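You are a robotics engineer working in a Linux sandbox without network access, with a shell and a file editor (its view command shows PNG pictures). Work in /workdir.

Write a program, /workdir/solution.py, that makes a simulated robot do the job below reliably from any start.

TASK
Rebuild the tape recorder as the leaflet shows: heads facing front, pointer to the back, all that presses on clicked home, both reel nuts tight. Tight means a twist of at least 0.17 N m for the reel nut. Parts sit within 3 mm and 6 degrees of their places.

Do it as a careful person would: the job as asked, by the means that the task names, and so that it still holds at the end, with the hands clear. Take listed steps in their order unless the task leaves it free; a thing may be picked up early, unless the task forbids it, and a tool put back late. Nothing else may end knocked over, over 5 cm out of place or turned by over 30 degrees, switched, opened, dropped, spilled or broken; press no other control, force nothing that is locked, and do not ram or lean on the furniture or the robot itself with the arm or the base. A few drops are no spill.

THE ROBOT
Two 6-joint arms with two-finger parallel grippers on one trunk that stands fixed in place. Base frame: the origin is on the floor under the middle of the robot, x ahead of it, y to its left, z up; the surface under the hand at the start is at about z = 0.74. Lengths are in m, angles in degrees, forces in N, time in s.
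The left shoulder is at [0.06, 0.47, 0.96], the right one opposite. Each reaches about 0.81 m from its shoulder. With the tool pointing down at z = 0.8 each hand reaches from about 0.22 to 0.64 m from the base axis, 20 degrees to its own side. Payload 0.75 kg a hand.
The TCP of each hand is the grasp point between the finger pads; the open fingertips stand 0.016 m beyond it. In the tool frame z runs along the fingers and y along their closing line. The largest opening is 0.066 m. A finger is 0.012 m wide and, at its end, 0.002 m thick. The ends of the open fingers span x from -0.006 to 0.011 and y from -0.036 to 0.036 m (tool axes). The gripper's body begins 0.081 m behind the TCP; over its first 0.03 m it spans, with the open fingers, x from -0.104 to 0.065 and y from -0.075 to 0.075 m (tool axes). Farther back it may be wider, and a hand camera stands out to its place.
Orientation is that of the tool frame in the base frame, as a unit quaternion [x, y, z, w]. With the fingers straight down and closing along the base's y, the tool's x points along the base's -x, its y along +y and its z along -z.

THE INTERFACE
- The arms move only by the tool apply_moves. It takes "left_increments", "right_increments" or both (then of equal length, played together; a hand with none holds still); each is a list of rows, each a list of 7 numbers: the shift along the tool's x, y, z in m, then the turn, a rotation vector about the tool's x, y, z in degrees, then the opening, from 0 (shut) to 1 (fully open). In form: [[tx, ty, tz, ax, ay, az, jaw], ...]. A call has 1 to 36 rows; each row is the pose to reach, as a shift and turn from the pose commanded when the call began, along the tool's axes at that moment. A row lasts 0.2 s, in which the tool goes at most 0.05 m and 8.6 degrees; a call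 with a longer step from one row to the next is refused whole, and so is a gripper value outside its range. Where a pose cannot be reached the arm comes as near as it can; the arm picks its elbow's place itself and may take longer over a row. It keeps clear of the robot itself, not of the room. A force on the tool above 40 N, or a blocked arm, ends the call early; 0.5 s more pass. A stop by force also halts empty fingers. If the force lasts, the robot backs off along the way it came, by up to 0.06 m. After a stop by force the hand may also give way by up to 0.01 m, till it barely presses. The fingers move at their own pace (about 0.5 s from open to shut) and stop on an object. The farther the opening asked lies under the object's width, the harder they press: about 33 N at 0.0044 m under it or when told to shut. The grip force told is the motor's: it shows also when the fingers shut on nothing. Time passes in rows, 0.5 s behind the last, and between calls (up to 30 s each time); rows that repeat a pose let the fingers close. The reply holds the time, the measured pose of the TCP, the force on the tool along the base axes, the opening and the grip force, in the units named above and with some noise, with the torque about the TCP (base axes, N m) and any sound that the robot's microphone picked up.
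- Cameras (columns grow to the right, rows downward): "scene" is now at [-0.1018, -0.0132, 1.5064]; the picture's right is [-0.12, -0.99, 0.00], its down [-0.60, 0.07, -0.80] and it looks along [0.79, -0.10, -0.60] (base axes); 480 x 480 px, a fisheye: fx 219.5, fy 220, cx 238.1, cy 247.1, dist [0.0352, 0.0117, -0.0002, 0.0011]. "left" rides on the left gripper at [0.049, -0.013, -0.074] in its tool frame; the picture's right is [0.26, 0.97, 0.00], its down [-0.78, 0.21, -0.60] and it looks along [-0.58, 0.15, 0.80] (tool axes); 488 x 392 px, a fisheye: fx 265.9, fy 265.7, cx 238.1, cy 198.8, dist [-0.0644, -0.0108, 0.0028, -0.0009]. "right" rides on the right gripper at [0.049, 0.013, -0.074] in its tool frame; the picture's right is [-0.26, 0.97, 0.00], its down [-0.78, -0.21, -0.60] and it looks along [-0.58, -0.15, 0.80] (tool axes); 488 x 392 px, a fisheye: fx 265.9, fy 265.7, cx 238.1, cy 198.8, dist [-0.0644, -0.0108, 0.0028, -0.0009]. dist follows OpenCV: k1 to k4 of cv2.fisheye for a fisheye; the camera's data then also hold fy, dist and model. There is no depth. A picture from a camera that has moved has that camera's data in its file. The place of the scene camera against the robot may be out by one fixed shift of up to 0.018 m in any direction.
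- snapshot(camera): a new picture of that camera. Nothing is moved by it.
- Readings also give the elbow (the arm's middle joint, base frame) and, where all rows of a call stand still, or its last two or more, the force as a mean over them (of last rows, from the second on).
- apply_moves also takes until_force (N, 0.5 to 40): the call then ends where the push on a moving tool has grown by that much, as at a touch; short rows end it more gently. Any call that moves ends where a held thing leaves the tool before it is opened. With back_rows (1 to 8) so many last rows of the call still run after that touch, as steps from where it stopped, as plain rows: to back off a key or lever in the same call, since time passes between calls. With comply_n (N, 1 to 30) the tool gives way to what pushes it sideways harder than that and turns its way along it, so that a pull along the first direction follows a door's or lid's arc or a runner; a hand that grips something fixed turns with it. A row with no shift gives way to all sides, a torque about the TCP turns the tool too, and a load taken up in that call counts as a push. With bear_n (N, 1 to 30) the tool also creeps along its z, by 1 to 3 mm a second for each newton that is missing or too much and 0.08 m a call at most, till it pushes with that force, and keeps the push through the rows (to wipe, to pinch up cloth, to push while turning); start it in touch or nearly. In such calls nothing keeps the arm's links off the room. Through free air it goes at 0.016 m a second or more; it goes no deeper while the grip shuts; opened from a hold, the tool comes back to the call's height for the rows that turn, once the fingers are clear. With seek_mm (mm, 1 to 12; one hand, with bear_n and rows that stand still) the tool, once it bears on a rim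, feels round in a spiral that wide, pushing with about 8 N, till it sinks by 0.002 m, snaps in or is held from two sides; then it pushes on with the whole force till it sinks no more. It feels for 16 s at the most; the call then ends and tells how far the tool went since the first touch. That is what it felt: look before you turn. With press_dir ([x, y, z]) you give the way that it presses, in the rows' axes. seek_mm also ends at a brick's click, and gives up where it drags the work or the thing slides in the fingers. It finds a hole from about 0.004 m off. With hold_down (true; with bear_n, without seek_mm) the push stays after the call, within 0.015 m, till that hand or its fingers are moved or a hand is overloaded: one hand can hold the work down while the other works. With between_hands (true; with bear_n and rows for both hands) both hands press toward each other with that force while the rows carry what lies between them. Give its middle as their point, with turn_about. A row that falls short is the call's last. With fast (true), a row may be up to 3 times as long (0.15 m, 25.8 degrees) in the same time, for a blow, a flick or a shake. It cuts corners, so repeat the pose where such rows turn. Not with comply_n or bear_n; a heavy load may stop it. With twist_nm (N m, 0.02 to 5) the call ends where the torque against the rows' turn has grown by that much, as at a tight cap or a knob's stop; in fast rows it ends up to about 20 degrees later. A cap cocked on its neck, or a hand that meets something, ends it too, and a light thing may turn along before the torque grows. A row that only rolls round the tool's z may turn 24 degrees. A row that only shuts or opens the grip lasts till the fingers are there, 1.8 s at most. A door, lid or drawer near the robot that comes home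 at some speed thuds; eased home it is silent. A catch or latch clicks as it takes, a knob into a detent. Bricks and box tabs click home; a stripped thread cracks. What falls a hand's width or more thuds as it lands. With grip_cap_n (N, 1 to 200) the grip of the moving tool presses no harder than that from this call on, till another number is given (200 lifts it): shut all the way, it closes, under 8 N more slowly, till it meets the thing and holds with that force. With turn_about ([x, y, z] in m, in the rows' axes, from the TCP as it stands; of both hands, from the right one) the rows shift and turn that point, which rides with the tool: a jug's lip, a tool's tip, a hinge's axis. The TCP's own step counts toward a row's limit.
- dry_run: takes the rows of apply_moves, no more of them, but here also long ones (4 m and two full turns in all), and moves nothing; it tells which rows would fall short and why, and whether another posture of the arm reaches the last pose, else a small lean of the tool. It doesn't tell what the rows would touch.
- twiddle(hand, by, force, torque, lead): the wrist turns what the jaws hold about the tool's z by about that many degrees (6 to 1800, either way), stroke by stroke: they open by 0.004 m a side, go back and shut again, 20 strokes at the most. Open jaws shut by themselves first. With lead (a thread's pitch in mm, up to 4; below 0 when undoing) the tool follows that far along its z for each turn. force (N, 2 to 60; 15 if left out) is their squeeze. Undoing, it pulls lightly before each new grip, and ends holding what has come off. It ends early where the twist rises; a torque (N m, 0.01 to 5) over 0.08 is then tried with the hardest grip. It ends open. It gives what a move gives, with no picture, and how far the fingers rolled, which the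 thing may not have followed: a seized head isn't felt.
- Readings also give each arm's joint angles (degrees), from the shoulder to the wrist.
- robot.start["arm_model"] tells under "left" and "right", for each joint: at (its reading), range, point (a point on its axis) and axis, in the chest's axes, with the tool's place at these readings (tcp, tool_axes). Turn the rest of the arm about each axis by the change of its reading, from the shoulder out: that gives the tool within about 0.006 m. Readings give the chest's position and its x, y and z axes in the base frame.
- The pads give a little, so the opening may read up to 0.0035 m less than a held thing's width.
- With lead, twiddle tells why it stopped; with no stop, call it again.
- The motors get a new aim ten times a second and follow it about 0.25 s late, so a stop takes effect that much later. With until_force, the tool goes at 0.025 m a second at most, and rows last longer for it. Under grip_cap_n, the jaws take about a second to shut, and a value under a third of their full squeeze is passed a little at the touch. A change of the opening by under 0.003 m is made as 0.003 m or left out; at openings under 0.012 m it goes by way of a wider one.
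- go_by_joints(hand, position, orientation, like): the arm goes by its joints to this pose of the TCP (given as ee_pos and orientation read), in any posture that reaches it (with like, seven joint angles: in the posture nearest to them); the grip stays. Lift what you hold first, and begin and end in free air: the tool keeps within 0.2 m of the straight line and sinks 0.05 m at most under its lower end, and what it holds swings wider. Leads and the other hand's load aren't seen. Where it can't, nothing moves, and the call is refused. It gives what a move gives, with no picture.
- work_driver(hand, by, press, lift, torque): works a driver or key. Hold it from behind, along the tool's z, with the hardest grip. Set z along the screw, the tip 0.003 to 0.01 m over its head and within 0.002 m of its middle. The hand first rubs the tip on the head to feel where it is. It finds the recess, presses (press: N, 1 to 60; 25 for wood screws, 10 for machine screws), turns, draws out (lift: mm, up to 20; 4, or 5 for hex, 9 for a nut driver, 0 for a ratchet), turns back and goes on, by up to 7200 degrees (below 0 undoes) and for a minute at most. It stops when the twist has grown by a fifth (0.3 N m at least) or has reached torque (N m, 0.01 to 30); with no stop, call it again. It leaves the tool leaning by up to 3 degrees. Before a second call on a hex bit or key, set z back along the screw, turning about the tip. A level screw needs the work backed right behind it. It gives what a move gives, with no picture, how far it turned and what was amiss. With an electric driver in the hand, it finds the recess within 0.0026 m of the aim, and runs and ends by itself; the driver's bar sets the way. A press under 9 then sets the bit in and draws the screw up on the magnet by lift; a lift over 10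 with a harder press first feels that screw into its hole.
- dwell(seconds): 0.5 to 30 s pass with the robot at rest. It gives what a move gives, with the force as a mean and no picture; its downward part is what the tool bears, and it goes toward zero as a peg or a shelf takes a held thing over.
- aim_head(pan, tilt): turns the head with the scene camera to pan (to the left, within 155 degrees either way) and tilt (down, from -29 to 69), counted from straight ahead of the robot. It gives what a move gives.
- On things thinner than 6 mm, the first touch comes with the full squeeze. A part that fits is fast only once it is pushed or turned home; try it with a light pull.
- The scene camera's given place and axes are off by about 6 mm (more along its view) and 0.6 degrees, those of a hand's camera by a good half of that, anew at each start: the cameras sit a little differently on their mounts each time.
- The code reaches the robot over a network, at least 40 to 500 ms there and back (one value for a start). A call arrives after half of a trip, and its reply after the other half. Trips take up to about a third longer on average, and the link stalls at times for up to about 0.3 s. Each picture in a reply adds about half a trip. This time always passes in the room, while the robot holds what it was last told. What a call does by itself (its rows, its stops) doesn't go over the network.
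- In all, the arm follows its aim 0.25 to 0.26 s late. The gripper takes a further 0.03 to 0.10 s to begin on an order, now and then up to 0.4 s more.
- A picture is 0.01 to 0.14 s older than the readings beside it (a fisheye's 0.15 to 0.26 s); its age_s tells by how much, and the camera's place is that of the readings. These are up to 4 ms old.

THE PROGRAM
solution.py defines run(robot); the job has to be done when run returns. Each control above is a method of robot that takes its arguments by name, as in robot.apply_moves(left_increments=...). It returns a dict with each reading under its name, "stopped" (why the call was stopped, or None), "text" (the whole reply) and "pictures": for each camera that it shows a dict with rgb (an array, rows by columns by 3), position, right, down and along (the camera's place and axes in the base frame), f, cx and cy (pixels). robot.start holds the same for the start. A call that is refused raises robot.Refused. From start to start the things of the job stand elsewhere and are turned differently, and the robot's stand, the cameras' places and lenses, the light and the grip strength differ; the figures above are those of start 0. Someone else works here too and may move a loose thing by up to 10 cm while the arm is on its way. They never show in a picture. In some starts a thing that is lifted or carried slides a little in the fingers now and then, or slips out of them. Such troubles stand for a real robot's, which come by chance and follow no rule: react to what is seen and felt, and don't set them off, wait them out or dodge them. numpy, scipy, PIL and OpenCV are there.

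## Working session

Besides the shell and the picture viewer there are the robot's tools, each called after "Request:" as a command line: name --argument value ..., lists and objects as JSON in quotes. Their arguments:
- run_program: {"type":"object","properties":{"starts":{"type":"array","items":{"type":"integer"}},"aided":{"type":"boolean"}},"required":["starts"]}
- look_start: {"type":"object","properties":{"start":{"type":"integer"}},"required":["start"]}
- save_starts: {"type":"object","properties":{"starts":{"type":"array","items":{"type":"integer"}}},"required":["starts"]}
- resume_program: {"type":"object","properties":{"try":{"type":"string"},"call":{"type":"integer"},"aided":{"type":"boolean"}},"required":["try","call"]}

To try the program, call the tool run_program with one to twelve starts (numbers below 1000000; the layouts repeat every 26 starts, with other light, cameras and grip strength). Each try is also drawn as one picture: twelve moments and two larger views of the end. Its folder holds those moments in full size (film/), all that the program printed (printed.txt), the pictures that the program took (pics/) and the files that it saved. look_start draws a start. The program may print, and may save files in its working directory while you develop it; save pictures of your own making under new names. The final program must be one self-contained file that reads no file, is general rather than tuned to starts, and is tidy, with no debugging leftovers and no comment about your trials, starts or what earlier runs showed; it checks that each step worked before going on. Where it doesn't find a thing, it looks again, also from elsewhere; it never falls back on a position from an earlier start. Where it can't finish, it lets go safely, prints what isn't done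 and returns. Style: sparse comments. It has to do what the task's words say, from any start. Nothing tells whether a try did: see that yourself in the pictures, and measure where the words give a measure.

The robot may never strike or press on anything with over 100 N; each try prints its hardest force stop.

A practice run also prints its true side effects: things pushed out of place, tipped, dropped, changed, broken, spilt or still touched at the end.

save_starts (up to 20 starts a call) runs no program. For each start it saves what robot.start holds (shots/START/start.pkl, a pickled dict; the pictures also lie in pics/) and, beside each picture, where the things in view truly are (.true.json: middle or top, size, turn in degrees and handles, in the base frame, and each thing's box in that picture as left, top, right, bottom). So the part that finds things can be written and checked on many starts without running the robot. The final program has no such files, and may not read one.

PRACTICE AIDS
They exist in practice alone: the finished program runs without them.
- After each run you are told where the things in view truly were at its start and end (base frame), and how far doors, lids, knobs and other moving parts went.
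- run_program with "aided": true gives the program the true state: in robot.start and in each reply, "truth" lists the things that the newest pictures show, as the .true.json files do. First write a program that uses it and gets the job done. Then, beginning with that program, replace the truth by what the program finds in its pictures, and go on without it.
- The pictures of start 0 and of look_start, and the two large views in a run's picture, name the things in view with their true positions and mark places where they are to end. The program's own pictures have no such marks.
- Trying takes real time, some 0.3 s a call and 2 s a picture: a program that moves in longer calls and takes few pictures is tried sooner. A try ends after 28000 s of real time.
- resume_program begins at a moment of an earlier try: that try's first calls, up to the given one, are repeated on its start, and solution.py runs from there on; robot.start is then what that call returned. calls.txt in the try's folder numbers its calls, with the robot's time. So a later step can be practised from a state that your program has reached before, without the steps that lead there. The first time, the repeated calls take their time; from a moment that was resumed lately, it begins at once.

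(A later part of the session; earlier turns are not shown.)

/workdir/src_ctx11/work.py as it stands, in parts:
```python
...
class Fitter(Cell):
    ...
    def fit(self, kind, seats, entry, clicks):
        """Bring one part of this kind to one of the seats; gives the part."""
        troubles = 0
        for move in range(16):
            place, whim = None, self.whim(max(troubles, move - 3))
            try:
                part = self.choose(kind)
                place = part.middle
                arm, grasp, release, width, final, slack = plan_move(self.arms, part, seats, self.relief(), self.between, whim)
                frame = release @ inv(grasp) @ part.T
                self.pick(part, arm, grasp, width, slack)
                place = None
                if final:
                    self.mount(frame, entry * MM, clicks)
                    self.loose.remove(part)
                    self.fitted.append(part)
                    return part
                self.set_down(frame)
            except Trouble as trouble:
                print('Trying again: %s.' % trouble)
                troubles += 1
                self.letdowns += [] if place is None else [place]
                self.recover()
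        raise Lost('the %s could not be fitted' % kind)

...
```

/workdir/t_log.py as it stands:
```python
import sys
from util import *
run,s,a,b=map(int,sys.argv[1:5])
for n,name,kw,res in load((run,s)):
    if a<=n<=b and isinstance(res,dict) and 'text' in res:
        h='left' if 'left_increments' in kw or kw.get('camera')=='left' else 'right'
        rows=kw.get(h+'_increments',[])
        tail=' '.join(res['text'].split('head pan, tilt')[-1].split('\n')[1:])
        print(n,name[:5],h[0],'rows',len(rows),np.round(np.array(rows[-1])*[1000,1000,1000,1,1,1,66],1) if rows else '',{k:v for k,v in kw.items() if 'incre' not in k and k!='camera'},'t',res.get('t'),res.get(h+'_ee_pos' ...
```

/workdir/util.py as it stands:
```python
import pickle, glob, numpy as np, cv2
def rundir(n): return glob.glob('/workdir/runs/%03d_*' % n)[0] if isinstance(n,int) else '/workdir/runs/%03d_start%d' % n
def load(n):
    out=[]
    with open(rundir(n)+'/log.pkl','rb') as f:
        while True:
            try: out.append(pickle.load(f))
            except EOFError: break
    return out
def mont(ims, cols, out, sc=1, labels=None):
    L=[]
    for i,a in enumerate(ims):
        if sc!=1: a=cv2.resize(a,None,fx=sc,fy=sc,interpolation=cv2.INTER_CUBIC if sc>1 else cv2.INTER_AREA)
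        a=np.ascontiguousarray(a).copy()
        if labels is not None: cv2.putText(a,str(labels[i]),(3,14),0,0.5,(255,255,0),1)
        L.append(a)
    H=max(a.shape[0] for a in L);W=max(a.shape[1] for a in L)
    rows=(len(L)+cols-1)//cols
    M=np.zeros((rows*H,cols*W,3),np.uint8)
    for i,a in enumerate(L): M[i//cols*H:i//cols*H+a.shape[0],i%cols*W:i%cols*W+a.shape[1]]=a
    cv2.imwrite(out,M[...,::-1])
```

Request:
run_program --starts '[234,235,236,237,239,242,243,244,247,249,251,252]' --aided true

```text
start 234: the program ran to its end; ended at 1652 s after 806 calls; force stops 0; side effects: none; picture: runs/018_start234/film.png
truly, at the start (base frame, m): guide roller middle [0.326, 0.126, 0.758], turned 139.0 degrees; guide roller middle [0.378, -0.23, 0.758], turned 173.0 degrees; rubber pinch roller middle [0.386, -0.134, 0.758], turned -13.0 degrees; reel platform middle [0.603, 0.327, 0.757], turned -5.0 degrees; reel platform middle [0.305, -0.246, 0.757], turned -42.0 degrees; red tape reel middle [0.542, 0.443, 0.765], turned -110.0 degrees; empty silver reel middle [0.543, -0.193, 0.765], turned -70.0 degrees; black erase head middle [0.447, 0.417, 0.759], turned 32.0 degrees; red record head middle [0.422, 0.377, 0.766], turned -90.0 degrees; blue play head middle [0.422, 0.453, 0.766], turned -90.0 degrees; head cover middle [0.291, 0.285, 0.758], turned -101.0 degrees; roller cap middle [0.527, -0.061, 0.756], turned 76.0 degrees; roller cap middle [0.311, 0.014, 0.756], turned -33.0 degrees; roller cap middle [0.448, -0.236, 0.756], turned -58.0 degrees; speed knob middle [0.264, 0.064, 0.751], turned 87.0 degrees; reel nut middle [0.332, -0.095, 0.758], turned -90.0 degrees
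truly, at the end (base frame, m): guide roller middle [0.448, 0.24, 0.838], turned 117.0 degrees; guide roller middle [0.448, 0.008, 0.838], turned 33.0 degrees; reel platform middle [0.53, 0.193, 0.827], turned -69.0 degrees; reel platform middle [0.53, 0.057, 0.827], turned -42.0 degrees; red tape reel middle [0.531, 0.192, 0.838], turned -120.0 degrees; empty silver reel middle [0.53, 0.057, 0.838], turned 32.0 degrees; head cover middle [0.426, 0.133, 0.845], turned -90.0 degrees; roller cap middle [0.448, 0.241, 0.851], turned -22.0 degrees; reel nut middle [0.53, 0.056, 0.851], turned -71.0 degrees; tape recorder deck middle [0.478, 0.125, 0.803], turned -90.0 degrees; teal job board middle [0.448, 0.125, 0.753], turned -90.0 degrees
real 4719 cpu 316 calls 806 rss 502

start 235: the program ran to its end; ended at 1522 s after 843 calls; force stops 0; side effects: none; picture: runs/018_start235/film.png
truly, at the start (base frame, m): guide roller middle [0.608, -0.214, 0.758], turned -19.0 degrees; guide roller middle [0.418, -0.202, 0.758], turned 85.0 degrees; rubber pinch roller middle [0.268, -0.194, 0.753], turned 154.0 degrees; reel platform middle [0.552, 0.179, 0.757], turned -90.0 degrees; reel platform middle [0.373, -0.366, 0.757], turned -55.0 degrees; red tape reel middle [0.542, 0.293, 0.765], turned -110.0 degrees; empty silver reel middle [0.543, -0.343, 0.765], turned -70.0 degrees; black erase head middle [0.422, 0.265, 0.766], turned -90.0 degrees; red record head middle [0.422, 0.227, 0.766], turned -90.0 degrees; blue play head middle [0.397, 0.307, 0.759], turned 25.0 degrees; head cover middle [0.287, 0.219, 0.758], turned -88.0 degrees; roller cap middle [0.33, 0.003, 0.756], turned -62.0 degrees; roller cap middle [0.278, -0.253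, 0.756], turned 12.0 degrees; roller cap middle [0.281, -0.073, 0.756], turned -29.0 degrees; speed knob middle [0.253, 0.094, 0.751], turned 50.0 degrees; reel nut middle [0.332, -0.245, 0.758], turned -90.0 degrees
truly, at the end (base frame, m): guide roller middle [0.448, 0.091, 0.838], turned -14.0 degrees; rubber pinch roller middle [0.41, -0.105, 0.838], turned 129.0 degrees; reel platform middle [0.53, 0.043, 0.827], turned -57.0 degrees; reel platform middle [0.53, -0.093, 0.827], turned -164.0 degrees; red tape reel middle [0.531, 0.044, 0.838], turned -85.0 degrees; empty silver reel middle [0.53, -0.093, 0.838], turned -178.0 degrees; head cover middle [0.426, -0.017, 0.845], turned 90.0 degrees; roller cap middle [0.448, 0.091, 0.851], turned -104.0 degrees; roller cap middle [0.41, -0.105, 0.851], turned -38.0 degrees; speed knob middle [0.392, 0.087, 0.831], turned -90.0 degrees; reel nut middle [0.53, 0.043, 0.851], turned 125.0 degrees; reel nut middle [0.53, -0.093, 0.851], turned -91.0 degrees
real 4304 cpu 262 calls 843 rss 491

start 236: the program ran to its end; ended at 1883 s after 931 calls; force stops 0; side effects: none; picture: runs/018_start236/film.png
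truly, at the start (base frame, m): guide roller middle [0.373, -0.125, 0.758], turned 89.0 degrees; guide roller middle [0.375, -0.308, 0.758], turned -63.0 degrees; rubber pinch roller middle [0.319, -0.187, 0.754], turned 98.0 degrees; reel platform middle [0.653, 0.237, 0.757], turned -86.0 degrees; reel platform middle [0.706, -0.148, 0.746], turned 137.0 degrees; red tape reel middle [0.593, 0.343, 0.765], turned -110.0 degrees; empty silver reel middle [0.593, -0.293, 0.765], turned -70.0 degrees; black erase head middle [0.472, 0.315, 0.766], turned -90.0 degrees; red record head middle [0.472, 0.277, 0.766], turned -90.0 degrees; blue play head middle [0.472, 0.353, 0.766], turned -90.0 degrees; head cover middle [0.374, 0.147, 0.758], turned 87.0 degrees; roller cap middle [0.318, 0.022, 0.747], turned 81.0 degrees; roller cap middle [0.303, -0.122, 0.745], turned 77.0 degrees; roller cap middle [0.492, -0.332, 0.756], turned 25.0 degrees; speed knob middle [0.31, 0.268, 0.751], turned -99.0 degrees; reel nut middle [0.4, -0.184, 0.758], turned 97.0 degrees
truly, at the end (base frame, m): guide roller middle [0.497, 0.141, 0.838], turned -96.0 degrees; rubber pinch roller middle [0.459, -0.055, 0.838], turned -49.0 degrees; reel platform middle [0.58, 0.093, 0.827], turned -96.0 degrees; reel platform middle [0.58, -0.043, 0.827], turned 178.0 degrees; red tape reel middle [0.58, 0.093, 0.838], turned -90.0 degrees; empty silver reel middle [0.58, -0.043, 0.838], turned -76.0 degrees; head cover middle [0.476, 0.033, 0.845], turned 90.0 degrees; roller cap middle [0.498, 0.141, 0.851], turned 107.0 degrees; roller cap middle [0.46, -0.055, 0.851], turned 48.0 degrees; speed knob middle [0.442, 0.137, 0.831], turned -89.0 degrees; reel nut middle [0.58, 0.093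, 0.851], turned 71.0 degrees; reel nut middle [0.58, -0.043, 0.851], turned 81.0 degrees
real 4884 cpu 242 calls 931 rss 429

start 237: the program ran to its end; ended at 1815 s after 901 calls; force stops 0; side effects: none; picture: runs/018_start237/film.png
truly, at the start (base frame, m): guide roller middle [0.414, -0.205, 0.758], turned -157.0 degrees; guide roller middle [0.382, -0.07, 0.758], turned 125.0 degrees; rubber pinch roller middle [0.526, -0.248, 0.758], turned -113.0 degrees; reel platform middle [0.602, 0.179, 0.757], turned -90.0 degrees; reel platform middle [0.684, -0.23, 0.753], turned 179.0 degrees; red tape reel middle [0.593, 0.293, 0.765], turned -110.0 degrees; empty silver reel middle [0.593, -0.343, 0.765], turned -70.0 degrees; black erase head middle [0.472, 0.265, 0.766], turned -90.0 degrees; red record head middle [0.472, 0.227, 0.766], turned -90.0 degrees; blue play head middle [0.472, 0.303, 0.766], turned -90.0 degrees; head cover middle [0.37, 0.151, 0.758], turned 97.0 degrees; roller cap middle [0.363, -0.013, 0.756], turned 12.0 degrees; roller cap middle [0.302, -0.37, 0.745], turned -134.0 degrees; roller cap middle [0.358, -0.401, 0.756], turned 123.0 degrees; speed knob middle [0.304, 0.121, 0.749], turned 177.0 degrees; reel nut middle [0.37, -0.227, 0.758], turned 127.0 degrees
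truly, at the end (base frame, m): guide roller middle [0.497, 0.091, 0.838], turned 136.0 degrees; rubber pinch roller middle [0.46, -0.105, 0.838], turned -92.0 degrees; reel platform middle [0.58, 0.043, 0.827], turned -90.0 degrees; reel platform middle [0.58, -0.092, 0.827], turned -132.0 degrees; red tape reel middle [0.581, 0.043, 0.838], turned -88.0 degrees; empty silver reel middle [0.58, -0.093, 0.838], turned -133.0 degrees; head cover middle [0.476, -0.017, 0.845], turned 90.0 degrees; roller cap middle [0.498, 0.091, 0.851], turned 100.0 degrees; reel nut middle [0.58, -0.093, 0.851], turned 30.0 degrees; reel nut middle [0.58, 0.043, 0.851], turned -171.0 degrees
real 4657 cpu 219 calls 901 rss 436

start 239: the program ran to its end; ended at 3007 s after 1156 calls; force stops 0; side effects: none; picture: runs/018_start239/film.png
truly, at the start (base frame, m): guide roller middle [0.307, -0.059, 0.747], turned 20.0 degrees; guide roller middle [0.344, -0.425, 0.758], turned 34.0 degrees; rubber pinch roller middle [0.315, -0.175, 0.752], turned 113.0 degrees; reel platform middle [0.626, 0.117, 0.757], turned 171.0 degrees; red tape reel middle [0.593, 0.243, 0.765], turned -110.0 degrees; empty silver reel middle [0.593, -0.393, 0.765], turned -70.0 degrees; black erase head middle [0.472, 0.215, 0.766], turned -90.0 degrees; red record head middle [0.472, 0.177, 0.766], turned -90.0 degrees; blue play head middle [0.472, 0.253, 0.766], turned -90.0 degrees; head cover middle [0.37, 0.262, 0.758], turned -98.0 degrees; roller cap middle [0.357, -0.041, 0.756], turned 46.0 degrees; roller cap middle [0.383, -0.079, 0.756], turned 130.0 degrees; roller cap middle [0.492, -0.385, 0.756], turned -70.0 degrees; speed knob middle [0.376, 0.079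, 0.76], turned 137.0 degrees; reel nut middle [0.369, -0.284, 0.758], turned -70.0 degrees; reel nut middle [0.382, -0.357, 0.758], turned -90.0 degrees
truly, at the end (base frame, m): reel platform middle [0.407, 0.247, 0.757], turned 91.0 degrees; reel platform middle [0.58, -0.143, 0.827], turned 165.0 degrees; red tape reel middle [0.593, 0.243, 0.765], turned -110.0 degrees; empty silver reel middle [0.593, -0.393, 0.765], turned -70.0 degrees; head cover middle [0.475, -0.067, 0.845], turned 90.0 degrees; speed knob middle [0.441, 0.037, 0.831], turned -89.0 degrees; reel nut middle [0.369, -0.284, 0.758], turned -70.0 degrees; reel nut middle [0.382, -0.357, 0.758], turned -90.0 degrees
^^^^^^^^^^
  File "solution.py", line 597, in follow
    done = self.send(aims, [self.jaw if jaw is None else jaw] * len(aims), **options)
  File "solution.py", line 567, in send
    self.read(self.robot.apply_moves(**{self.name + '_increments': np.round(rows, 6).tolist()}, **options))
              ~~~~~~~~~~~~~~~~~~~~~~^^^^^^^^^^^^^^^^^^^^^^^^^^^^^^^^^^^^^^^^^^^^^^^^^^^^^^^^^^^^^^^^^^^^^^
  File "solution.py", line 2432, in call
    if res.get('t', 0) > globals().get('T_LIMIT', 3000): raise _TimeUp()
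                                                         ^^^^^^^^^^^^^^^
<run_path>._TimeUp

real 5431 cpu 495 calls 1156 rss 411

start 242: the program ran to its end; ended at 1761 s after 881 calls; force stops 0; side effects: none; picture: runs/018_start242/film.png
truly, at the start (base frame, m): guide roller middle [0.262, 0.108, 0.747], turned 116.0 degrees; guide roller middle [0.439, -0.081, 0.758], turned 3.0 degrees; rubber pinch roller middle [0.267, -0.098, 0.753], turned -40.0 degrees; reel platform middle [0.314, 0.255, 0.757], turned 3.0 degrees; reel platform middle [0.607, -0.088, 0.757], turned -3.0 degrees; red tape reel middle [0.543, 0.443, 0.765], turned -110.0 degrees; empty silver reel middle [0.543, -0.193, 0.765], turned -70.0 degrees; black erase head middle [0.422, 0.415, 0.766], turned -90.0 degrees; red record head middle [0.422, 0.377, 0.766], turned -90.0 degrees; blue play head middle [0.422, 0.453, 0.766], turned -90.0 degrees; head cover middle [0.355, 0.466, 0.758], turned -105.0 degrees; roller cap middle [0.289, -0.026, 0.756], turned -56.0 degrees; roller cap middle [0.344, -0.189, 0.756], turned 52.0 degrees; speed knob middle [0.265, 0.392, 0.754], turned -16.0 degrees; reel nut middle [0.315, -0.076, 0.758], turned -57.0 degrees; reel nut middle [0.314, -0.147, 0.758], turned 114.0 degrees
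truly, at the end (base frame, m): guide roller middle [0.448, 0.241, 0.838], turned 91.0 degrees; guide roller middle [0.448, 0.009, 0.838], turned -3.0 degrees; reel platform middle [0.529, 0.193, 0.827], turned -3.0 degrees; reel platform middle [0.53, 0.057, 0.827], turned 39.0 degrees; red tape reel middle [0.53, 0.192, 0.838], turned -120.0 degrees; empty silver reel middle [0.53, 0.057, 0.838], turned 33.0 degrees; head cover middle [0.426, 0.133, 0.845], turned 90.0 degrees; speed knob middle [0.392, 0.237, 0.831], turned -90.0 degrees; reel nut middle [0.53, 0.057, 0.851], turned -61.0 degrees; reel nut middle [0.53, 0.193, 0.851], turned 63.0 degrees; tape recorder deck middle [0.478, 0.125, 0.803], turned -90.0 degrees; teal job board middle [0.448, 0.125, 0.753], turned -90.0 degrees
real 4636 cpu 295 calls 881 rss 454

start 243: the program ran to its end; ended at 1586 s after 859 calls; force stops 0; side effects: none; picture: runs/018_start243/film.png
truly, at the start (base frame, m): guide roller middle [0.389, -0.116, 0.758], turned 110.0 degrees; guide roller middle [0.66, -0.098, 0.758], turned -22.0 degrees; rubber pinch roller middle [0.351, -0.02, 0.758], turned -154.0 degrees; reel platform middle [0.323, 0.18, 0.756], turned -114.0 degrees; reel platform middle [0.602, -0.129, 0.757], turned -90.0 degrees; red tape reel middle [0.592, 0.393, 0.765], turned -110.0 degrees; empty silver reel middle [0.593, -0.243, 0.765], turned -70.0 degrees; black erase head middle [0.472, 0.365, 0.766], turned -90.0 degrees; red record head middle [0.472, 0.327, 0.766], turned -90.0 degrees; blue play head middle [0.472, 0.403, 0.766], turned -90.0 degrees; head cover middle [0.353, 0.397, 0.758], turned 77.0 degrees; roller cap middle [0.306, 0.019, 0.745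], turned -125.0 degrees; roller cap middle [0.365, 0.115, 0.756], turned -80.0 degrees; roller cap middle [0.469, -0.278, 0.756], turned -59.0 degrees; reel nut middle [0.371, -0.162, 0.758], turned 120.0 degrees; reel nut middle [0.382, -0.207, 0.758], turned -90.0 degrees
truly, at the end (base frame, m): guide roller middle [0.498, 0.191, 0.838], turned -68.0 degrees; rubber pinch roller middle [0.46, -0.005, 0.838], turned -164.0 degrees; reel platform middle [0.58, 0.143, 0.827], turned 1.0 degrees; reel platform middle [0.58, 0.007, 0.827], turned -126.0 degrees; red tape reel middle [0.58, 0.142, 0.838], turned -175.0 degrees; empty silver reel middle [0.579, 0.008, 0.838], turned 6.0 degrees; head cover middle [0.476, 0.083, 0.845], turned 90.0 degrees; roller cap middle [0.498, 0.191, 0.851], turned -31.0 degrees; speed knob middle [0.442, 0.187, 0.831], turned -90.0 degrees; reel nut middle [0.58, 0.143, 0.851], turned 83.0 degrees
real 4369 cpu 222 calls 859 rss 514

start 244: the program ran to its end; ended at 1705 s after 922 calls; force stops 0; side effects: none; picture: runs/018_start244/film.png
truly, at the start (base frame, m): guide roller middle [0.514, -0.387, 0.747], turned -109.0 degrees; guide roller middle [0.384, 0.001, 0.758], turned 65.0 degrees; reel platform middle [0.635, 0.231, 0.757], turned 93.0 degrees; reel platform middle [0.602, -0.179, 0.757], turned -90.0 degrees; red tape reel middle [0.592, 0.343, 0.765], turned -110.0 degrees; empty silver reel middle [0.593, -0.293, 0.765], turned -70.0 degrees; black erase head middle [0.472, 0.315, 0.766], turned -90.0 degrees; red record head middle [0.472, 0.277, 0.766], turned -90.0 degrees; blue play head middle [0.472, 0.353, 0.766], turned -90.0 degrees; head cover middle [0.373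, 0.31, 0.758], turned -126.0 degrees; roller cap middle [0.499, -0.342, 0.756], turned -43.0 degrees; roller cap middle [0.301, -0.021, 0.745], turned 44.0 degrees; roller cap middle [0.548, -0.205, 0.756], turned -84.0 degrees; speed knob middle [0.458, 0.438, 0.751], turned -170.0 degrees; reel nut middle [0.382, -0.195, 0.758], turned -90.0 degrees; reel nut middle [0.382, -0.257, 0.758], turned -90.0 degrees
truly, at the end (base frame, m): guide roller middle [0.497, 0.141, 0.838], turned -108.0 degrees; rubber pinch roller middle [0.459, -0.055, 0.838], turned 130.0 degrees; reel platform middle [0.579, 0.093, 0.827], turned 100.0 degrees; reel platform middle [0.579, -0.043, 0.827], turned -100.0 degrees; red tape reel middle [0.58, 0.093, 0.838], turned -85.0 degrees; empty silver reel middle [0.58, -0.043, 0.838], turned -133.0 degrees; head cover middle [0.475, 0.033, 0.845], turned -90.0 degrees; roller cap middle [0.497, 0.141, 0.851], turned 78.0 degrees; reel nut middle [0.579, 0.093, 0.851], turned -118.0 degrees
real 4542 cpu 250 calls 922 rss 440

start 247: the program ran to its end; ended at 1821 s after 855 calls; force stops 0; side effects: none; picture: runs/018_start247/film.png
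truly, at the start (base frame, m): guide roller middle [0.465, -0.14, 0.758], turned 33.0 degrees; guide roller middle [0.309, 0.005, 0.75], turned -89.0 degrees; rubber pinch roller middle [0.694, -0.129, 0.747], turned 170.0 degrees; reel platform middle [0.355, 0.133, 0.757], turned 81.0 degrees; reel platform middle [0.584, -0.125, 0.757], turned -144.0 degrees; red tape reel middle [0.593, 0.393, 0.765], turned -110.0 degrees; empty silver reel middle [0.593, -0.243, 0.765], turned -70.0 degrees; black erase head middle [0.472, 0.365, 0.766], turned -90.0 degrees; red record head middle [0.445, 0.326, 0.759], turned -68.0 degrees; blue play head middle [0.472, 0.403, 0.766], turned -90.0 degrees; head cover middle [0.368, 0.421, 0.758], turned -27.0 degrees; roller cap middle [0.389, 0.186, 0.756], turned -97.0 degrees; roller cap middle [0.318, -0.049, 0.745], turned 27.0 degrees; roller cap middle [0.454, -0.277, 0.756], turned -52.0 degrees; speed knob middle [0.356, 0.258, 0.76], turned 32.0 degrees; reel nut middle [0.382, -0.145, 0.758], turned -90.0 degrees
truly, at the end (base frame, m): guide roller middle [0.498, -0.041, 0.838], turned 41.0 degrees; guide roller middle [0.498, 0.191, 0.838], turned -75.0 degrees; rubber pinch roller middle [0.46, -0.005, 0.838], turned 164.0 degrees; reel platform middle [0.58, 0.143, 0.827], turned -35.0 degrees; reel platform middle [0.58, 0.007, 0.827], turned -175.0 degrees; red tape reel middle [0.58, 0.143, 0.838], turned -118.0 degrees; empty silver reel middle [0.58, 0.007, 0.838], turned -116.0 degrees; head cover middle [0.476, 0.083, 0.845], turned -90.0 degrees; roller cap middle [0.498, 0.191, 0.851], turned 55.0 degrees; roller cap middle [0.498, -0.041, 0.851], turned 66.0 degrees; speed knob middle [0.442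, 0.187, 0.831], turned -89.0 degrees; reel nut middle [0.58, 0.143, 0.851], turned -62.0 degrees
real 4846 cpu 221 calls 855 rss 483

start 249: the program ran to its end; ended at 1586 s after 810 calls; force stops 0; side effects: none; picture: runs/018_start249/film.png
truly, at the start (base frame, m): guide roller middle [0.33, -0.202, 0.758], turned 67.0 degrees; guide roller middle [0.637, -0.284, 0.747], turned 36.0 degrees; rubber pinch roller middle [0.396, -0.243, 0.758], turned 109.0 degrees; reel platform middle [0.303, 0.143, 0.757], turned -17.0 degrees; reel platform middle [0.603, -0.222, 0.757], turned -63.0 degrees; red tape reel middle [0.542, 0.293, 0.765], turned -110.0 degrees; empty silver reel middle [0.543, -0.343, 0.765], turned -70.0 degrees; black erase head middle [0.422, 0.265, 0.766], turned -90.0 degrees; red record head middle [0.422, 0.227, 0.766], turned -90.0 degrees; blue play head middle [0.422, 0.303, 0.766], turned -90.0 degrees; head cover middle [0.325, 0.296, 0.758], turned -20.0 degrees; roller cap middle [0.289, -0.108, 0.756], turned 1.0 degrees; roller cap middle [0.299, -0.01, 0.756], turned -53.0 degrees; roller cap middle [0.341, -0.378, 0.756], turned -100.0 degrees; reel nut middle [0.332, -0.245, 0.758], turned -90.0 degrees; reel nut middle [0.313, -0.295, 0.758], turned 153.0 degrees
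truly, at the end (base frame, m): guide roller middle [0.447, 0.091, 0.838], turned 116.0 degrees; rubber pinch roller middle [0.409, -0.105, 0.838], turned 135.0 degrees; reel platform middle [0.53, 0.043, 0.827], turned -95.0 degrees; reel platform middle [0.529, -0.093, 0.827], turned -80.0 degrees; red tape reel middle [0.53, 0.042, 0.838], turned -160.0 degrees; empty silver reel middle [0.529, -0.092, 0.838], turned 3.0 degrees; blue play head middle [0.425, -0.047, 0.834], turned -88.0 degrees; head cover middle [0.425, -0.017, 0.845], turned -90.0 degrees; roller cap middle [0.409, -0.105, 0.851], turned -10.0 degrees; roller cap middle [0.447, 0.091, 0.851], turned -29.0 degrees; speed knob middle [0.391, 0.087, 0.831], turned -89.0 degrees; reel nut middle [0.529, 0.043, 0.851], turned 114.0 degrees; reel nut middle [0.529, -0.093, 0.851], turned -161.0 degrees
real 4486 cpu 306 calls 810 rss 492

start 251: the program ran to its end; ended at 2418 s after 1009 calls; force stops 0; side effects: none; picture: runs/018_start251/film.png
truly, at the start (base frame, m): guide roller middle [0.376, -0.137, 0.758], turned 11.0 degrees; guide roller middle [0.268, -0.204, 0.75], turned 90.0 degrees; rubber pinch roller middle [0.381, -0.288, 0.758], turned 178.0 degrees; reel platform middle [0.474, 0.271, 0.757], turned -103.0 degrees; reel platform middle [0.437, -0.237, 0.757], turned 90.0 degrees; red tape reel middle [0.543, 0.393, 0.765], turned -110.0 degrees; empty silver reel middle [0.543, -0.243, 0.765], turned -70.0 degrees; black erase head middle [0.434, 0.365, 0.766], turned -96.0 degrees; red record head middle [0.422, 0.327, 0.766], turned -90.0 degrees; blue play head middle [0.422, 0.403, 0.766], turned -90.0 degrees; head cover middle [0.356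, 0.322, 0.758], turned 81.0 degrees; roller cap middle [0.327, 0.129, 0.756], turned -33.0 degrees; roller cap middle [0.648, -0.158, 0.745], turned 80.0 degrees; roller cap middle [0.312, 0.075, 0.756], turned 61.0 degrees; speed knob middle [0.279, 0.42, 0.76], turned 168.0 degrees; reel nut middle [0.326, -0.164, 0.758], turned 125.0 degrees
truly, at the end (base frame, m): guide roller middle [0.447, -0.041, 0.838], turned 12.0 degrees; guide roller middle [0.447, 0.191, 0.838], turned -165.0 degrees; reel platform middle [0.529, 0.142, 0.827], turned -32.0 degrees; reel platform middle [0.53, 0.006, 0.827], turned -52.0 degrees; red tape reel middle [0.53, 0.143, 0.838], turned -60.0 degrees; empty silver reel middle [0.529, 0.007, 0.838], turned 35.0 degrees; head cover middle [0.426, 0.083, 0.845], turned 90.0 degrees; roller cap middle [0.447, -0.041, 0.851], turned -146.0 degrees; roller cap middle [0.448, 0.191, 0.851], turned 115.0 degrees; speed knob middle [0.392, 0.187, 0.831], turned -90.0 degrees; reel nut middle [0.529, 0.007, 0.851], turned -59.0 degrees; reel nut middle [0.53, 0.143, 0.851], turned 171.0 degrees
real 5256 cpu 305 calls 1009 rss 506

start 252: the program ran to its end; ended at 1582 s after 786 calls; force stops 0; side effects: none; picture: runs/018_start252/film.png
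truly, at the start (base frame, m): guide roller middle [0.309, -0.067, 0.758], turned 41.0 degrees; guide roller middle [0.395, -0.279, 0.758], turned -106.0 degrees; rubber pinch roller middle [0.647, -0.218, 0.747], turned 164.0 degrees; reel platform middle [0.582, 0.275, 0.757], turned 1.0 degrees; reel platform middle [0.552, -0.129, 0.757], turned -90.0 degrees; red tape reel middle [0.543, 0.393, 0.765], turned -110.0 degrees; empty silver reel middle [0.543, -0.243, 0.765], turned -70.0 degrees; black erase head middle [0.422, 0.365, 0.766], turned -90.0 degrees; red record head middle [0.422, 0.327, 0.766], turned -90.0 degrees; blue play head middle [0.422, 0.403, 0.766], turned -90.0 degrees; head cover middle [0.335, 0.384, 0.758], turned -6.0 degrees; roller cap middle [0.302, 0.031, 0.756], turned 19.0 degrees; roller cap middle [0.284, -0.145, 0.756], turned 21.0 degrees; roller cap middle [0.616, -0.1, 0.756], turned -114.0 degrees; speed knob middle [0.333, 0.071, 0.76], turned -38.0 degrees; reel nut middle [0.359, -0.132, 0.758], turned -96.0 degrees
truly, at the end (base frame, m): guide roller middle [0.447, 0.191, 0.838], turned 77.0 degrees; reel platform middle [0.529, 0.143, 0.827], turned 38.0 degrees; reel platform middle [0.53, 0.007, 0.827], turned -147.0 degrees; red tape reel middle [0.529, 0.143, 0.838], turned -180.0 degrees; empty silver reel middle [0.53, 0.008, 0.838], turned 4.0 degrees; head cover middle [0.425, 0.083, 0.845], turned -90.0 degrees; roller cap middle [0.447, 0.191, 0.851], turned 50.0 degrees; speed knob middle [0.391, 0.187, 0.831], turned -90.0 degrees; reel nut middle [0.529, 0.143, 0.851], turned 25.0 degrees; tape recorder deck middle [0.477, 0.075, 0.803], turned -90.0 degrees
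real 4403 cpu 241 calls 786 rss 458
```

```bash
cd /workdir && cp -r src src_ctx12 && for d in runs/018_start*; do echo -n "$d: "; grep "Trying again\|Looking \|LOST\|^END" $d/out.txt | sed 's/Trying again: //; s/the //g' | sort | uniq -c | awk '{$1=$1};1' | tr '\n' ';' | cut -c1-430; echo; done; ls runs/018_start234 | head -20 | tr '\n' ' '
```

```text
runs/018_start234: 1 END [] t 1651.9;

runs/018_start235: 1 END [] t 1522.2;

runs/018_start236: 1 END [] t 1883.1;

runs/018_start237: 1 END [] t 1815.1;

runs/018_start239: 1 left hand cannot reach its goal.;12 no hand can take platform to its place.;1 part slipped out of fingers.;

runs/018_start242: 1 END [] t 1761.0;

runs/018_start243: 1 END [] t 1586.4;

runs/018_start244: 1 END [] t 1704.5;

runs/018_start247: 1 END [] t 1820.5;

runs/018_start249: 1 END [] t 1586.1;

runs/018_start251: 1 END [] t 2418.3;2 guide roller is not where it was.;

runs/018_start252: 1 END [] t 1581.7;1 fingers did not get hold of nut.;

calls.txt film film.png keep_126.pkl keep_161.pkl keep_185.pkl keep_213.pkl keep_236.pkl keep_261.pkl keep_288.pkl keep_311.pkl keep_340.pkl keep_38.pkl keep_409.pkl keep_457.pkl keep_483.pkl keep_507.pkl keep_537.pkl keep_669.pkl keep_806.pkl 
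```

```bash
cd /workdir && awk '/===== platform/{n++} n>=1' runs/018_start239/out.txt | grep -v "travel miss\|look [lr]\|refit" | cut -c1-190 | head -120
```

```text
===== platform
      found 17960 lead 17960 platform at [ 99.3 192.9   6.2] yaw -0 tilt 0 TRUE off [ 0.2 -0.9 -0.5] yaw -99 tilt 0
   plan platform cost 2.8 left SEAT w 52 [ 99 193   7] hd 130 lean -35 -> [52 68 76] hd 150 lean -35 
      sighted 0.62 [ 0.2 -0.9 -0.  -0.  -0.  -0. ] platform at [ 99.5 192.    6.1] yaw -0 tilt 0 TRUE off [ 0.  -0.  -0.4] yaw -99 tilt 0
607 t1358 l at the grasp [ 1.3 -0.3 -0.3] F [-10.   5.   4.] open 63.0 
Trying again: the part slipped out of the fingers.
      found 3698 lead 1402 platform at [142.9 202.4   5.2] yaw 0 tilt 25 TRUE off [ 0.6  0.6 -0.5] yaw -103 tilt 154
      found 13105 lead 13105 platform at [ 150.9 -232.9    3.3] yaw 1 tilt 15 TRUE off [ 1.6 -0.1 -0.6] yaw -93 tilt 17
   plan platform cost 2.2 right SEAT w 52 [ 151 -233    4] hd 178 lean -19 -> [ 52 -68  76] hd 165 lean -35 
      sighted 0.78 [ 1.7 -0.6  2.2  0.3  0.1 -0. ] platform at [ 152.6 -233.5    5.5] yaw 1 tilt 15 TRUE off [-0.1  0.5 -2.8] yaw -93 tilt 17
631 t1419 r at the grasp [1.4 0.7 1. ] F [ 3.  1. -0.] open 65.7 
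      over platform at [ 53.4 -68.6 120.1] yaw -13 tilt 1 TRUE off [ 1.1 -0.4 -1.4] yaw -109 tilt 1
640 t1433 r peck platform aim [0. 0.] level 0.0 landed [-0.1 -0.2 -5.8] F [2. 0. 3.] open 52.1 
641 t1436 r down [ 2.2  0.7 19.9] F [-10.  -5.  20.] open 51.8 
642 t1438 r wiggle [ 0.8  0.6 14.1] F [-3. -1.  4.] open 51.8 
643 t1440 r wiggle [ 0.8  0.3 13.3] F [-3. -1.  6.] open 51.8 
644 t1442 r wiggle [ 0.9  0.5 12.6] F [-5. -3.  9.] open 51.8 
645 t1444 r wiggle [ 0.9  0.3 12.3] F [-5. -2.  8.] open 51.8 
646 t1446 r wiggle [ 0.8  0.4 12.1] F [-3. -0.  8.] open 51.8 
647 t1448 r wiggle [ 1.   0.2 12.2] F [-1. -0.  7.] open 51.8 
      on post [ 90.   87.6  84.4  35.2  26.5 -79.4] [ 0.6  0.1  0.3  0.  -0.1 -0. ] platform at [ 52.8 -67.9  76.1] yaw -13 tilt 0 TRUE off [ 0.7 -0.1 -0.4] yaw -105 tilt 0
653 t1454 r MOUNTED platform clicked False F [ 3.  3. -4.] open 66.0 
===== platform
      found 7395 lead 2817 platform at [142.5 204.3   5.6] yaw 2 tilt 25 TRUE off [ 1.  -1.3 -0.9] yaw -103 tilt 155
   plan platform cost 10.7 left rest w 52 [143 204   6] hd -25 lean +35 -> [-120  320    6] hd -105 lean +54 
      sighted 0.54 [ 0.2 -0.9  0.7  1.9  1.7 -0. ] platform at [142.8 203.2   6.2] yaw 3 tilt 26 TRUE off [ 0.7 -0.2 -1.5] yaw -103 tilt 155
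667 t1505 l at the grasp [-0.7  0.3  0.4] F [ 3. -3. -4.] open 65.7 
677 t1524 l set down [ 0.8 -0.7  1.4] F [-2.  3.  9.] open 52.8 
      found 13762 lead 13762 platform at [-120.3  323.1    6.2] yaw -180 tilt 180 TRUE off [ 0.8 -1.1 -0.5] yaw -179 tilt 180
Trying again: no hand can take the platform to its place.
Trying again: no hand can take the platform to its place.
Trying again: no hand can take the platform to its place.
      found 5805 lead 5805 platform at [85.4 96.2 77.5] yaw -178 tilt 169 TRUE off [ -31.9 -164.2   -1.8] yaw -105 tilt 0
      found 756 lead 756 platform at [  82.7 -114.8   74.2] yaw -179 tilt 180 TRUE off [-29.2  46.8   1.5] yaw -105 tilt 0
      found 10888 lead 990 platform at [-119.4  323.2    6.2] yaw -0 tilt 0 TRUE off [-0.1 -1.2 -0.5] yaw -179 tilt 180
      found 12951 lead 12951 platform at [-119.9  323.5    6.2] yaw 180 tilt 180 TRUE off [ 0.4 -1.5 -0.5] yaw -179 tilt 180
Trying again: no hand can take the platform to its place.
Trying again: no hand can take the platform to its place.
Trying again: no hand can take the platform to its place.
      found 761 lead 761 platform at [ 85.5 101.7  74.2] yaw -179 tilt 180 TRUE off [ -32.  -169.7    1.5] yaw -105 tilt 0
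      found 3037 lead 1819 platform at [ 52.8 -68.5  74.2] yaw 1 tilt 0 TRUE off [0.7 0.5 1.5] yaw -105 tilt 0
      found 3108 lead 917 platform at [ 49.4 -67.5  79.1] yaw -2 tilt 2 TRUE off [ 4.1 -0.5 -3.4] yaw -105 tilt 0
      found 1456 lead 249 platform at [-118.9  318.     6.2] yaw -180 tilt 180 TRUE off [-0.6  4.  -0.5] yaw -179 tilt 180
      found 12811 lead 12811 platform at [-119.8  323.4    6.2] yaw 179 tilt 180 TRUE off [ 0.3 -1.4 -0.5] yaw -179 tilt 180
Trying again: no hand can take the platform to its place.
Trying again: no hand can take the platform to its place.
Trying again: no hand can take the platform to its place.
      found 6159 lead 6159 platform at [85.4 95.  77.1] yaw -176 tilt 168 TRUE off [ -31.9 -163.    -1.4] yaw -105 tilt 0
      found 12785 lead 193 platform at [-120.1  322.9    6.2] yaw -1 tilt 0 TRUE off [ 0.6 -0.9 -0.5] yaw -179 tilt 180
      found 13489 lead 13489 platform at [-120.   323.2    8. ] yaw 178 tilt 176 TRUE off [ 0.5 -1.2 -2.3] yaw -179 tilt 180
Trying again: no hand can take the platform to its place.
Trying again: no hand can take the platform to its place.
Trying again: no hand can take the platform to its place.
Traceback (most recent call last):
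  File "solution.py", line 2446, in run
    _run(DEV)
    ~~~~^^^^^
  File "solution.py", line 2377, in run
    cell.do_step(*step)
    ~~~~~~~~~~~~^^^^^^^
  File "solution.py", line 2292, in do_step
    part = self.fit(kind, seats, entry, clicks)
  File "solution.py", line 2149, in fit
    part = self.choose(kind)
  File "solution.py", line 1767, in choose
    self.search(kind)
    ~~~~~~~~~~~^^^^^^
  File "solution.py", line 1756, in search
    taken += self.views((2 * points)[i:i + 2], 0.22, taken)
             ~~~~~~~~~~^^^^^^^^^^^^^^^^^^^^^^^^^^^^^^^^^^^^
  File "solution.py", line 1692, in views
    views += filter(None, [self.look_at(p, distance, near, axis)])
                           ~~~~~~~~~~~~^^^^^^^^^^^^^^^^^^^^^^^^^
  File "solution.py", line 1682, in look_at
    self.travel(arm, tool)
    ~~~~~~~~~~~^^^^^^^^^^^
  File "solution.py", line 1649, in travel
    self.move(arm, goal, hold)
    ~~~~~~~~~^^^^^^^^^^^^^^^^^
  File "solution.py", line 1630, in move
    if arm.follow(route(arm, goal, relief, outline, step), jaw):
       ~~~~~~~~~~^^^^^^^^^^^^^^^^^^^^^^^^^^^^^^^^^^^^^^^^^^^^^^
  File "solution.py", line 597, in follow
    done = self.send(aims, [self.jaw if jaw is None else jaw] * len(aims), **options)
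  File "solution.py", line 567, in send
    self.read(self.robot.apply_moves(**{self.name + '_increments': np.round(rows, 6).tolist()}, **options))
              ~~~~~~~~~~~~~~~~~~~~~~^^^^^^^^^^^^^^^^^^^^^^^^^^^^^^^^^^^^^^^^^^^^^^^^^^^^^^^^^^^^^^^^^^^^^^
  File "solution.py", line 2432, in call
    if res.get('t', 0) > globals().get('T_LIMIT', 3000): raise _TimeUp()
                                                         ^^^^^^^^^^^^^^^
<run_path>._TimeUp
```

```bash
cd /workdir && for f in runs/01[3468]_start*/out.txt; do grep -B4 "slipped out" $f | grep -v "^--" | cut -c1-170 | sed "s|^|${f:5:12} |"; done; python t_log.py 18 239 606 616 2>&1 | cut -c1-220
```

```text
014_start144 497 t1021 l travel miss [-0.3  0.6 -2.6  0.4  0.  -0.4] F [ 5. -2.  1.] open 66.0 
014_start144 498 look l sup 0.91 corr [-0.5  1.2 -0.9  0.2  0.3  0.1]
014_start144       sighted 0.77 [-0.   0.2 -0.9 -0.   0.   0.4] red reel at [ 65.6 319.1  14. ] yaw -20 tilt 0 TRUE off [ 0.9 -1.1 -0.3] yaw -20 tilt 0
014_start144 502 t1027 l at the grasp [-0.3 -0.9  0.6] F [ 2. -0.  3.] open 66.0 
014_start144 Trying again: the part slipped out of the fingers.
014_start149       sighted 0.76 [-0.2  0.2 -0.2 -0.   0.   0.1] silver reel at [  65.5 -318.5   14.7] yaw 20 tilt 0 TRUE off [ 1.   0.5 -1. ] yaw 20 tilt 0
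014_start149 562 t1101 r at the grasp [-0.2  0.2  0.2] F [2. 0. 2.] open 54.6 
014_start149 566 look r sup 0.99 corr [ 0.3  0.1  0.2  0.  -0.   0.1]
014_start149       refit 0.72 [ 0.1 -0.   0.2 -0.1 -0.1  0.2]
014_start149 Trying again: the part slipped out of the fingers.
016_start160 458 t828 l travel miss [ 0.4  0.2  0.6  0.2 -0.3 -0.1] F [10. -3. -4.] open 65.8 
016_start160 459 look l sup 0.89 corr [-0.6  2.  -1.8  0.5  0.4 -0. ]
016_start160       sighted 0.79 [ 0.   0.4 -1.  -0.  -0.   0.4] red reel at [ 65.6 319.2  13.8] yaw 100 tilt 0 TRUE off [ 0.9 -1.2 -0.1] yaw -20 tilt 0
016_start160 464 t834 l at the grasp [-0.3 -0.6 -1. ] F [-11.   1.   1.] open 65.8 
016_start160 Trying again: the part slipped out of the fingers.
016_start162 542 t1097 r travel miss [-1.7  1.4 -1.4 -0.4  0.3  0.2] F [13.  2. -4.] open 66.0 
016_start162 543 look r sup 0.98 corr [-1.3 -0.8 -1.6 -0.2  0.2 -0. ]
016_start162       sighted 0.77 [ 0.4 -0.4 -0.2 -0.  -0.  -0.1] silver reel at [  65.7 -318.8   14.7] yaw 20 tilt 0 TRUE off [ 0.8  0.8 -1. ] yaw 20 tilt 0
016_start162 547 t1103 r at the grasp [ 0.6 -0.3 -0. ] F [-11.  -2.   2.] open 54.9 
016_start162 Trying again: the part slipped out of the fingers.
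016_start166 716 t1550 r travel miss [-0.3 -1.6 -0.8 -0.4  0.   0.1] F [11.  2. -5.] open 65.9 
016_start166 717 look r sup 0.97 corr [ 1.2 -0.9  1.6 -0.1 -0.2  0.2]
016_start166       sighted 0.72 [-0.1 -0.1  0.5  0.  -0.  -0. ] silver reel at [  65.3 -318.8   15.4] yaw 20 tilt 0 TRUE off [ 1.2  0.8 -1.7] yaw 20 tilt 0
016_start166 720 t1554 r at the grasp [-0.7  0.6 -0.4] F [-4. -0.  3.] open 55.1 
016_start166 Trying again: the part slipped out of the fingers.
016_start170 507 t1065 r travel miss [ 0.2  1.   0.6 -0.1 -0.   0.3] F [10.  2. -3.] open 66.1 
016_start170 508 look r sup 0.97 corr [-1.6 -0.8 -1.1 -0.1  0.2 -0.1]
016_start170       sighted 0.73 [ 0.4 -0.4 -0.6 -0.  -0.  -0.5] silver reel at [  66.  -319.1   14.3] yaw 20 tilt 0 TRUE off [ 0.5  1.1 -0.6] yaw 20 tilt 0
016_start170 514 t1074 r at the grasp [-0.4  0.3 -1.6] F [ 1.  0. -4.] open 55.1 
016_start170 Trying again: the part slipped out of the fingers.
018_start239       sighted 0.62 [ 0.2 -0.9 -0.  -0.  -0.  -0. ] platform at [ 99.5 192.    6.1] yaw -0 tilt 0 TRUE off [ 0.  -0.  -0.4] yaw -99 tilt 0
018_start239 607 t1358 l at the grasp [ 1.3 -0.3 -0.3] F [-10.   5.   4.] open 63.0 
018_start239 611 look l sup 0.81 corr [ 0.2  0.1 -0.  -0.   0.   0.1]
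018_start239       refit 0.68 [ 0.5 -0.3 -0.8  0.4 -1.8  0.5]
018_start239 Trying again: the part slipped out of the fingers.
606 apply l rows 2 [13.9  1.  -8.8  0.1  1.4  0.3 63.2] {} t 1356.4 [0.6188, 0.1235, 0.7805] F [0.7, -1.0, -4.9] op 0.063 0.1 None 
607 apply l rows 4 [-25.    1.3  27.6  -0.5  -1.4   0.2  63.2] {} t 1358.1 [0.6205, 0.1231, 0.7634] F [-9.7, 5.1, 3.7] op 0.063 0.1 None 
608 apply l rows 1 [0. 0. 0. 0. 0. 0. 0.] {} t 1359.8 [0.6201, 0.122, 0.7636] F [-11.2, 6.4, 2.9] op 0.0528 32.9 None 
609 apply l rows 3 [ 18.7   0.1 -23.6   0.1   0.7   0.3   0. ] {} t 1361.3 [0.6192, 0.1216, 0.7771] F [11.7, -5.8, -5.3] op 0.0528 33.0 None 
610 apply l rows 3 [  7.3   1.1 -11.4  -0.2  -0.3   0.1   0. ] {} t 1362.7 [0.6172, 0.1218, 0.7886] F [6.0, -2.9, -5.2] op 0.0528 32.7 None 
611 snaps l rows 0  {} t None None F None op None None None 
612 apply l rows 36 [  92.3   85.   -40.8    1.9    9.2 -122.9    0. ] {} t 1367.5 [0.6195, 0.0894, 0.859] F [-2.6, 1.2, 0.8] op 0.0 25.4 stopped in row 14 (left hand): the held thing left the tool; the commanded pose is
613 apply l rows 2 [0. 0. 0. 0. 0. 0. 0.] {} t 1368.8 [0.6195, 0.0894, 0.859] F [-2.2, 2.1, 0.5] op 0.0 25.9 None 
614 apply l rows 1 [0. 0. 0. 0. 0. 0. 7.] {} t 1370.0 [0.619, 0.0894, 0.8587] F [-9.2, 4.8, -0.3] op 0.0059 0.1 None 
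615 apply l rows 3 [  5.3 -20.5 -24.9   0.9  -0.1  -0.1   7. ] {} t 1371.5 [0.6187, 0.0903, 0.875] F [1.2, -0.7, -4.1] op 0.0059 0.2 None 
616 apply l rows 3 [ 1.4 -6.  -9.6 -0.2 -0.1 -0.1  7. ] {} t 1372.9 [0.6191, 0.0912, 0.887] F [3.5, -0.6, -3.1] op 0.0059 0.0 None 
```

```bash
cd /workdir && grep -n -B8 "found 5805\|found 6159" runs/018_start239/out.txt | cut -c1-150; cat t_v.py
```

```text
644-713 t1612 r travel miss [-0.8 -0.7 -1.  -0.2  0.1  0.1] F [-1. -0.  2.] open 66.0 
645-714 look r sup 0.88 corr [-2.8  0.8  0.9 -0.8  0.1 -0.3]
646-715 t1618 r travel miss [ 1.1  1.1  0.6  0.  -0.3  0.2] F [6. 1. 0.] open 66.0 
647-716 t1624 l travel miss [ 0.7  0.7  0.8  0.2 -0.1 -0.1] F [-12.   8.   2.] open 66.0 
648-717 look l sup 0.89 corr [-0.7 -0.5  0.5 -0.2 -0.3 -0. ]
649-718 t1631 l travel miss [-1.  -0.2 -1.5 -0.3 -0.1  0.3] F [ 6. -2. -0.] open 66.0 
650-719 t1638 r travel miss [ 1.4 -0.8  2.1  0.2 -0.2  0. ] F [-14.  -8.   2.] open 66.0 
651-720 look r sup 0.90 corr [-1.2 -0.7  0.2  0.5 -0.  -0.1]
652:      found 5805 lead 5805 platform at [85.4 96.2 77.5] yaw -178 tilt 169 TRUE off [ -31.9 -164.2   -1.8] yaw -105 tilt 0
--
971-1030 t2598 r travel miss [ 0.4 -1.8  0.6 -0.1 -0.3 -0. ] F [-12.  -6.   0.] open 66.0 
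972-1031 look r sup 0.80 corr [-2.6  0.5  1.1 -0.3 -0.1 -0.4]
973-1032 t2604 r travel miss [ 0.1  1.3 -1.9 -0.  -0.1 -0.1] F [6. 1. 1.] open 66.0 
974-1033 t2611 l travel miss [ 0.7  1.2  2.5  0.1  0.1 -0.1] F [-12.   7.   1.] open 66.0 
975-1034 look l sup 0.90 corr [-1.2 -0.3  0.4 -0.1 -0.3 -0. ]
976-1035 t2618 l travel miss [-1.2 -1.  -2.7 -0.  -0.1  0.1] F [ 6. -2.  1.] open 66.0 
977-1036 t2624 r travel miss [-1.3  0.5  2.   0.2  0.3  0. ] F [-14.  -8.   1.] open 66.0 
978-1037 look r sup 0.91 corr [-1.5 -0.6 -0.   0.1  0.2 -0.1]
979:      found 6159 lead 6159 platform at [85.4 95.  77.1] yaw -176 tilt 168 TRUE off [ -31.9 -163.    -1.4] yaw -105 tilt 0
import sys
from lib import *
run,s=int(sys.argv[1]),int(sys.argv[2]); ns=[int(a) for a in sys.argv[3:]]
ims=[]
for v in noted((run,s)):
    if v.n in ns:
        i=v.info
        others=[(BULKS[k] if k in REELS else SHAPES[k],T) for k,T in i['parts'] if not (i['held'] and k==i['held'][0] and np.linalg.norm(T[:3,3]-i['held'][1][:3,3])<0)]
        if i['held']: others.append((BULKS[i['held'][0]],i['held'][1]))
        e=Edges(v,[(BENCH,np.eye(4))],others+[(LEAFLET,i['leaflet'])]+v.carried(),4)
        print(v.n,e.support()/e.weight.sum(),e.weight.sum())
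        ims.append(np.ascontiguousarray(draw(v,[e],2)))
mont(ims,2,'v/a.png')
```

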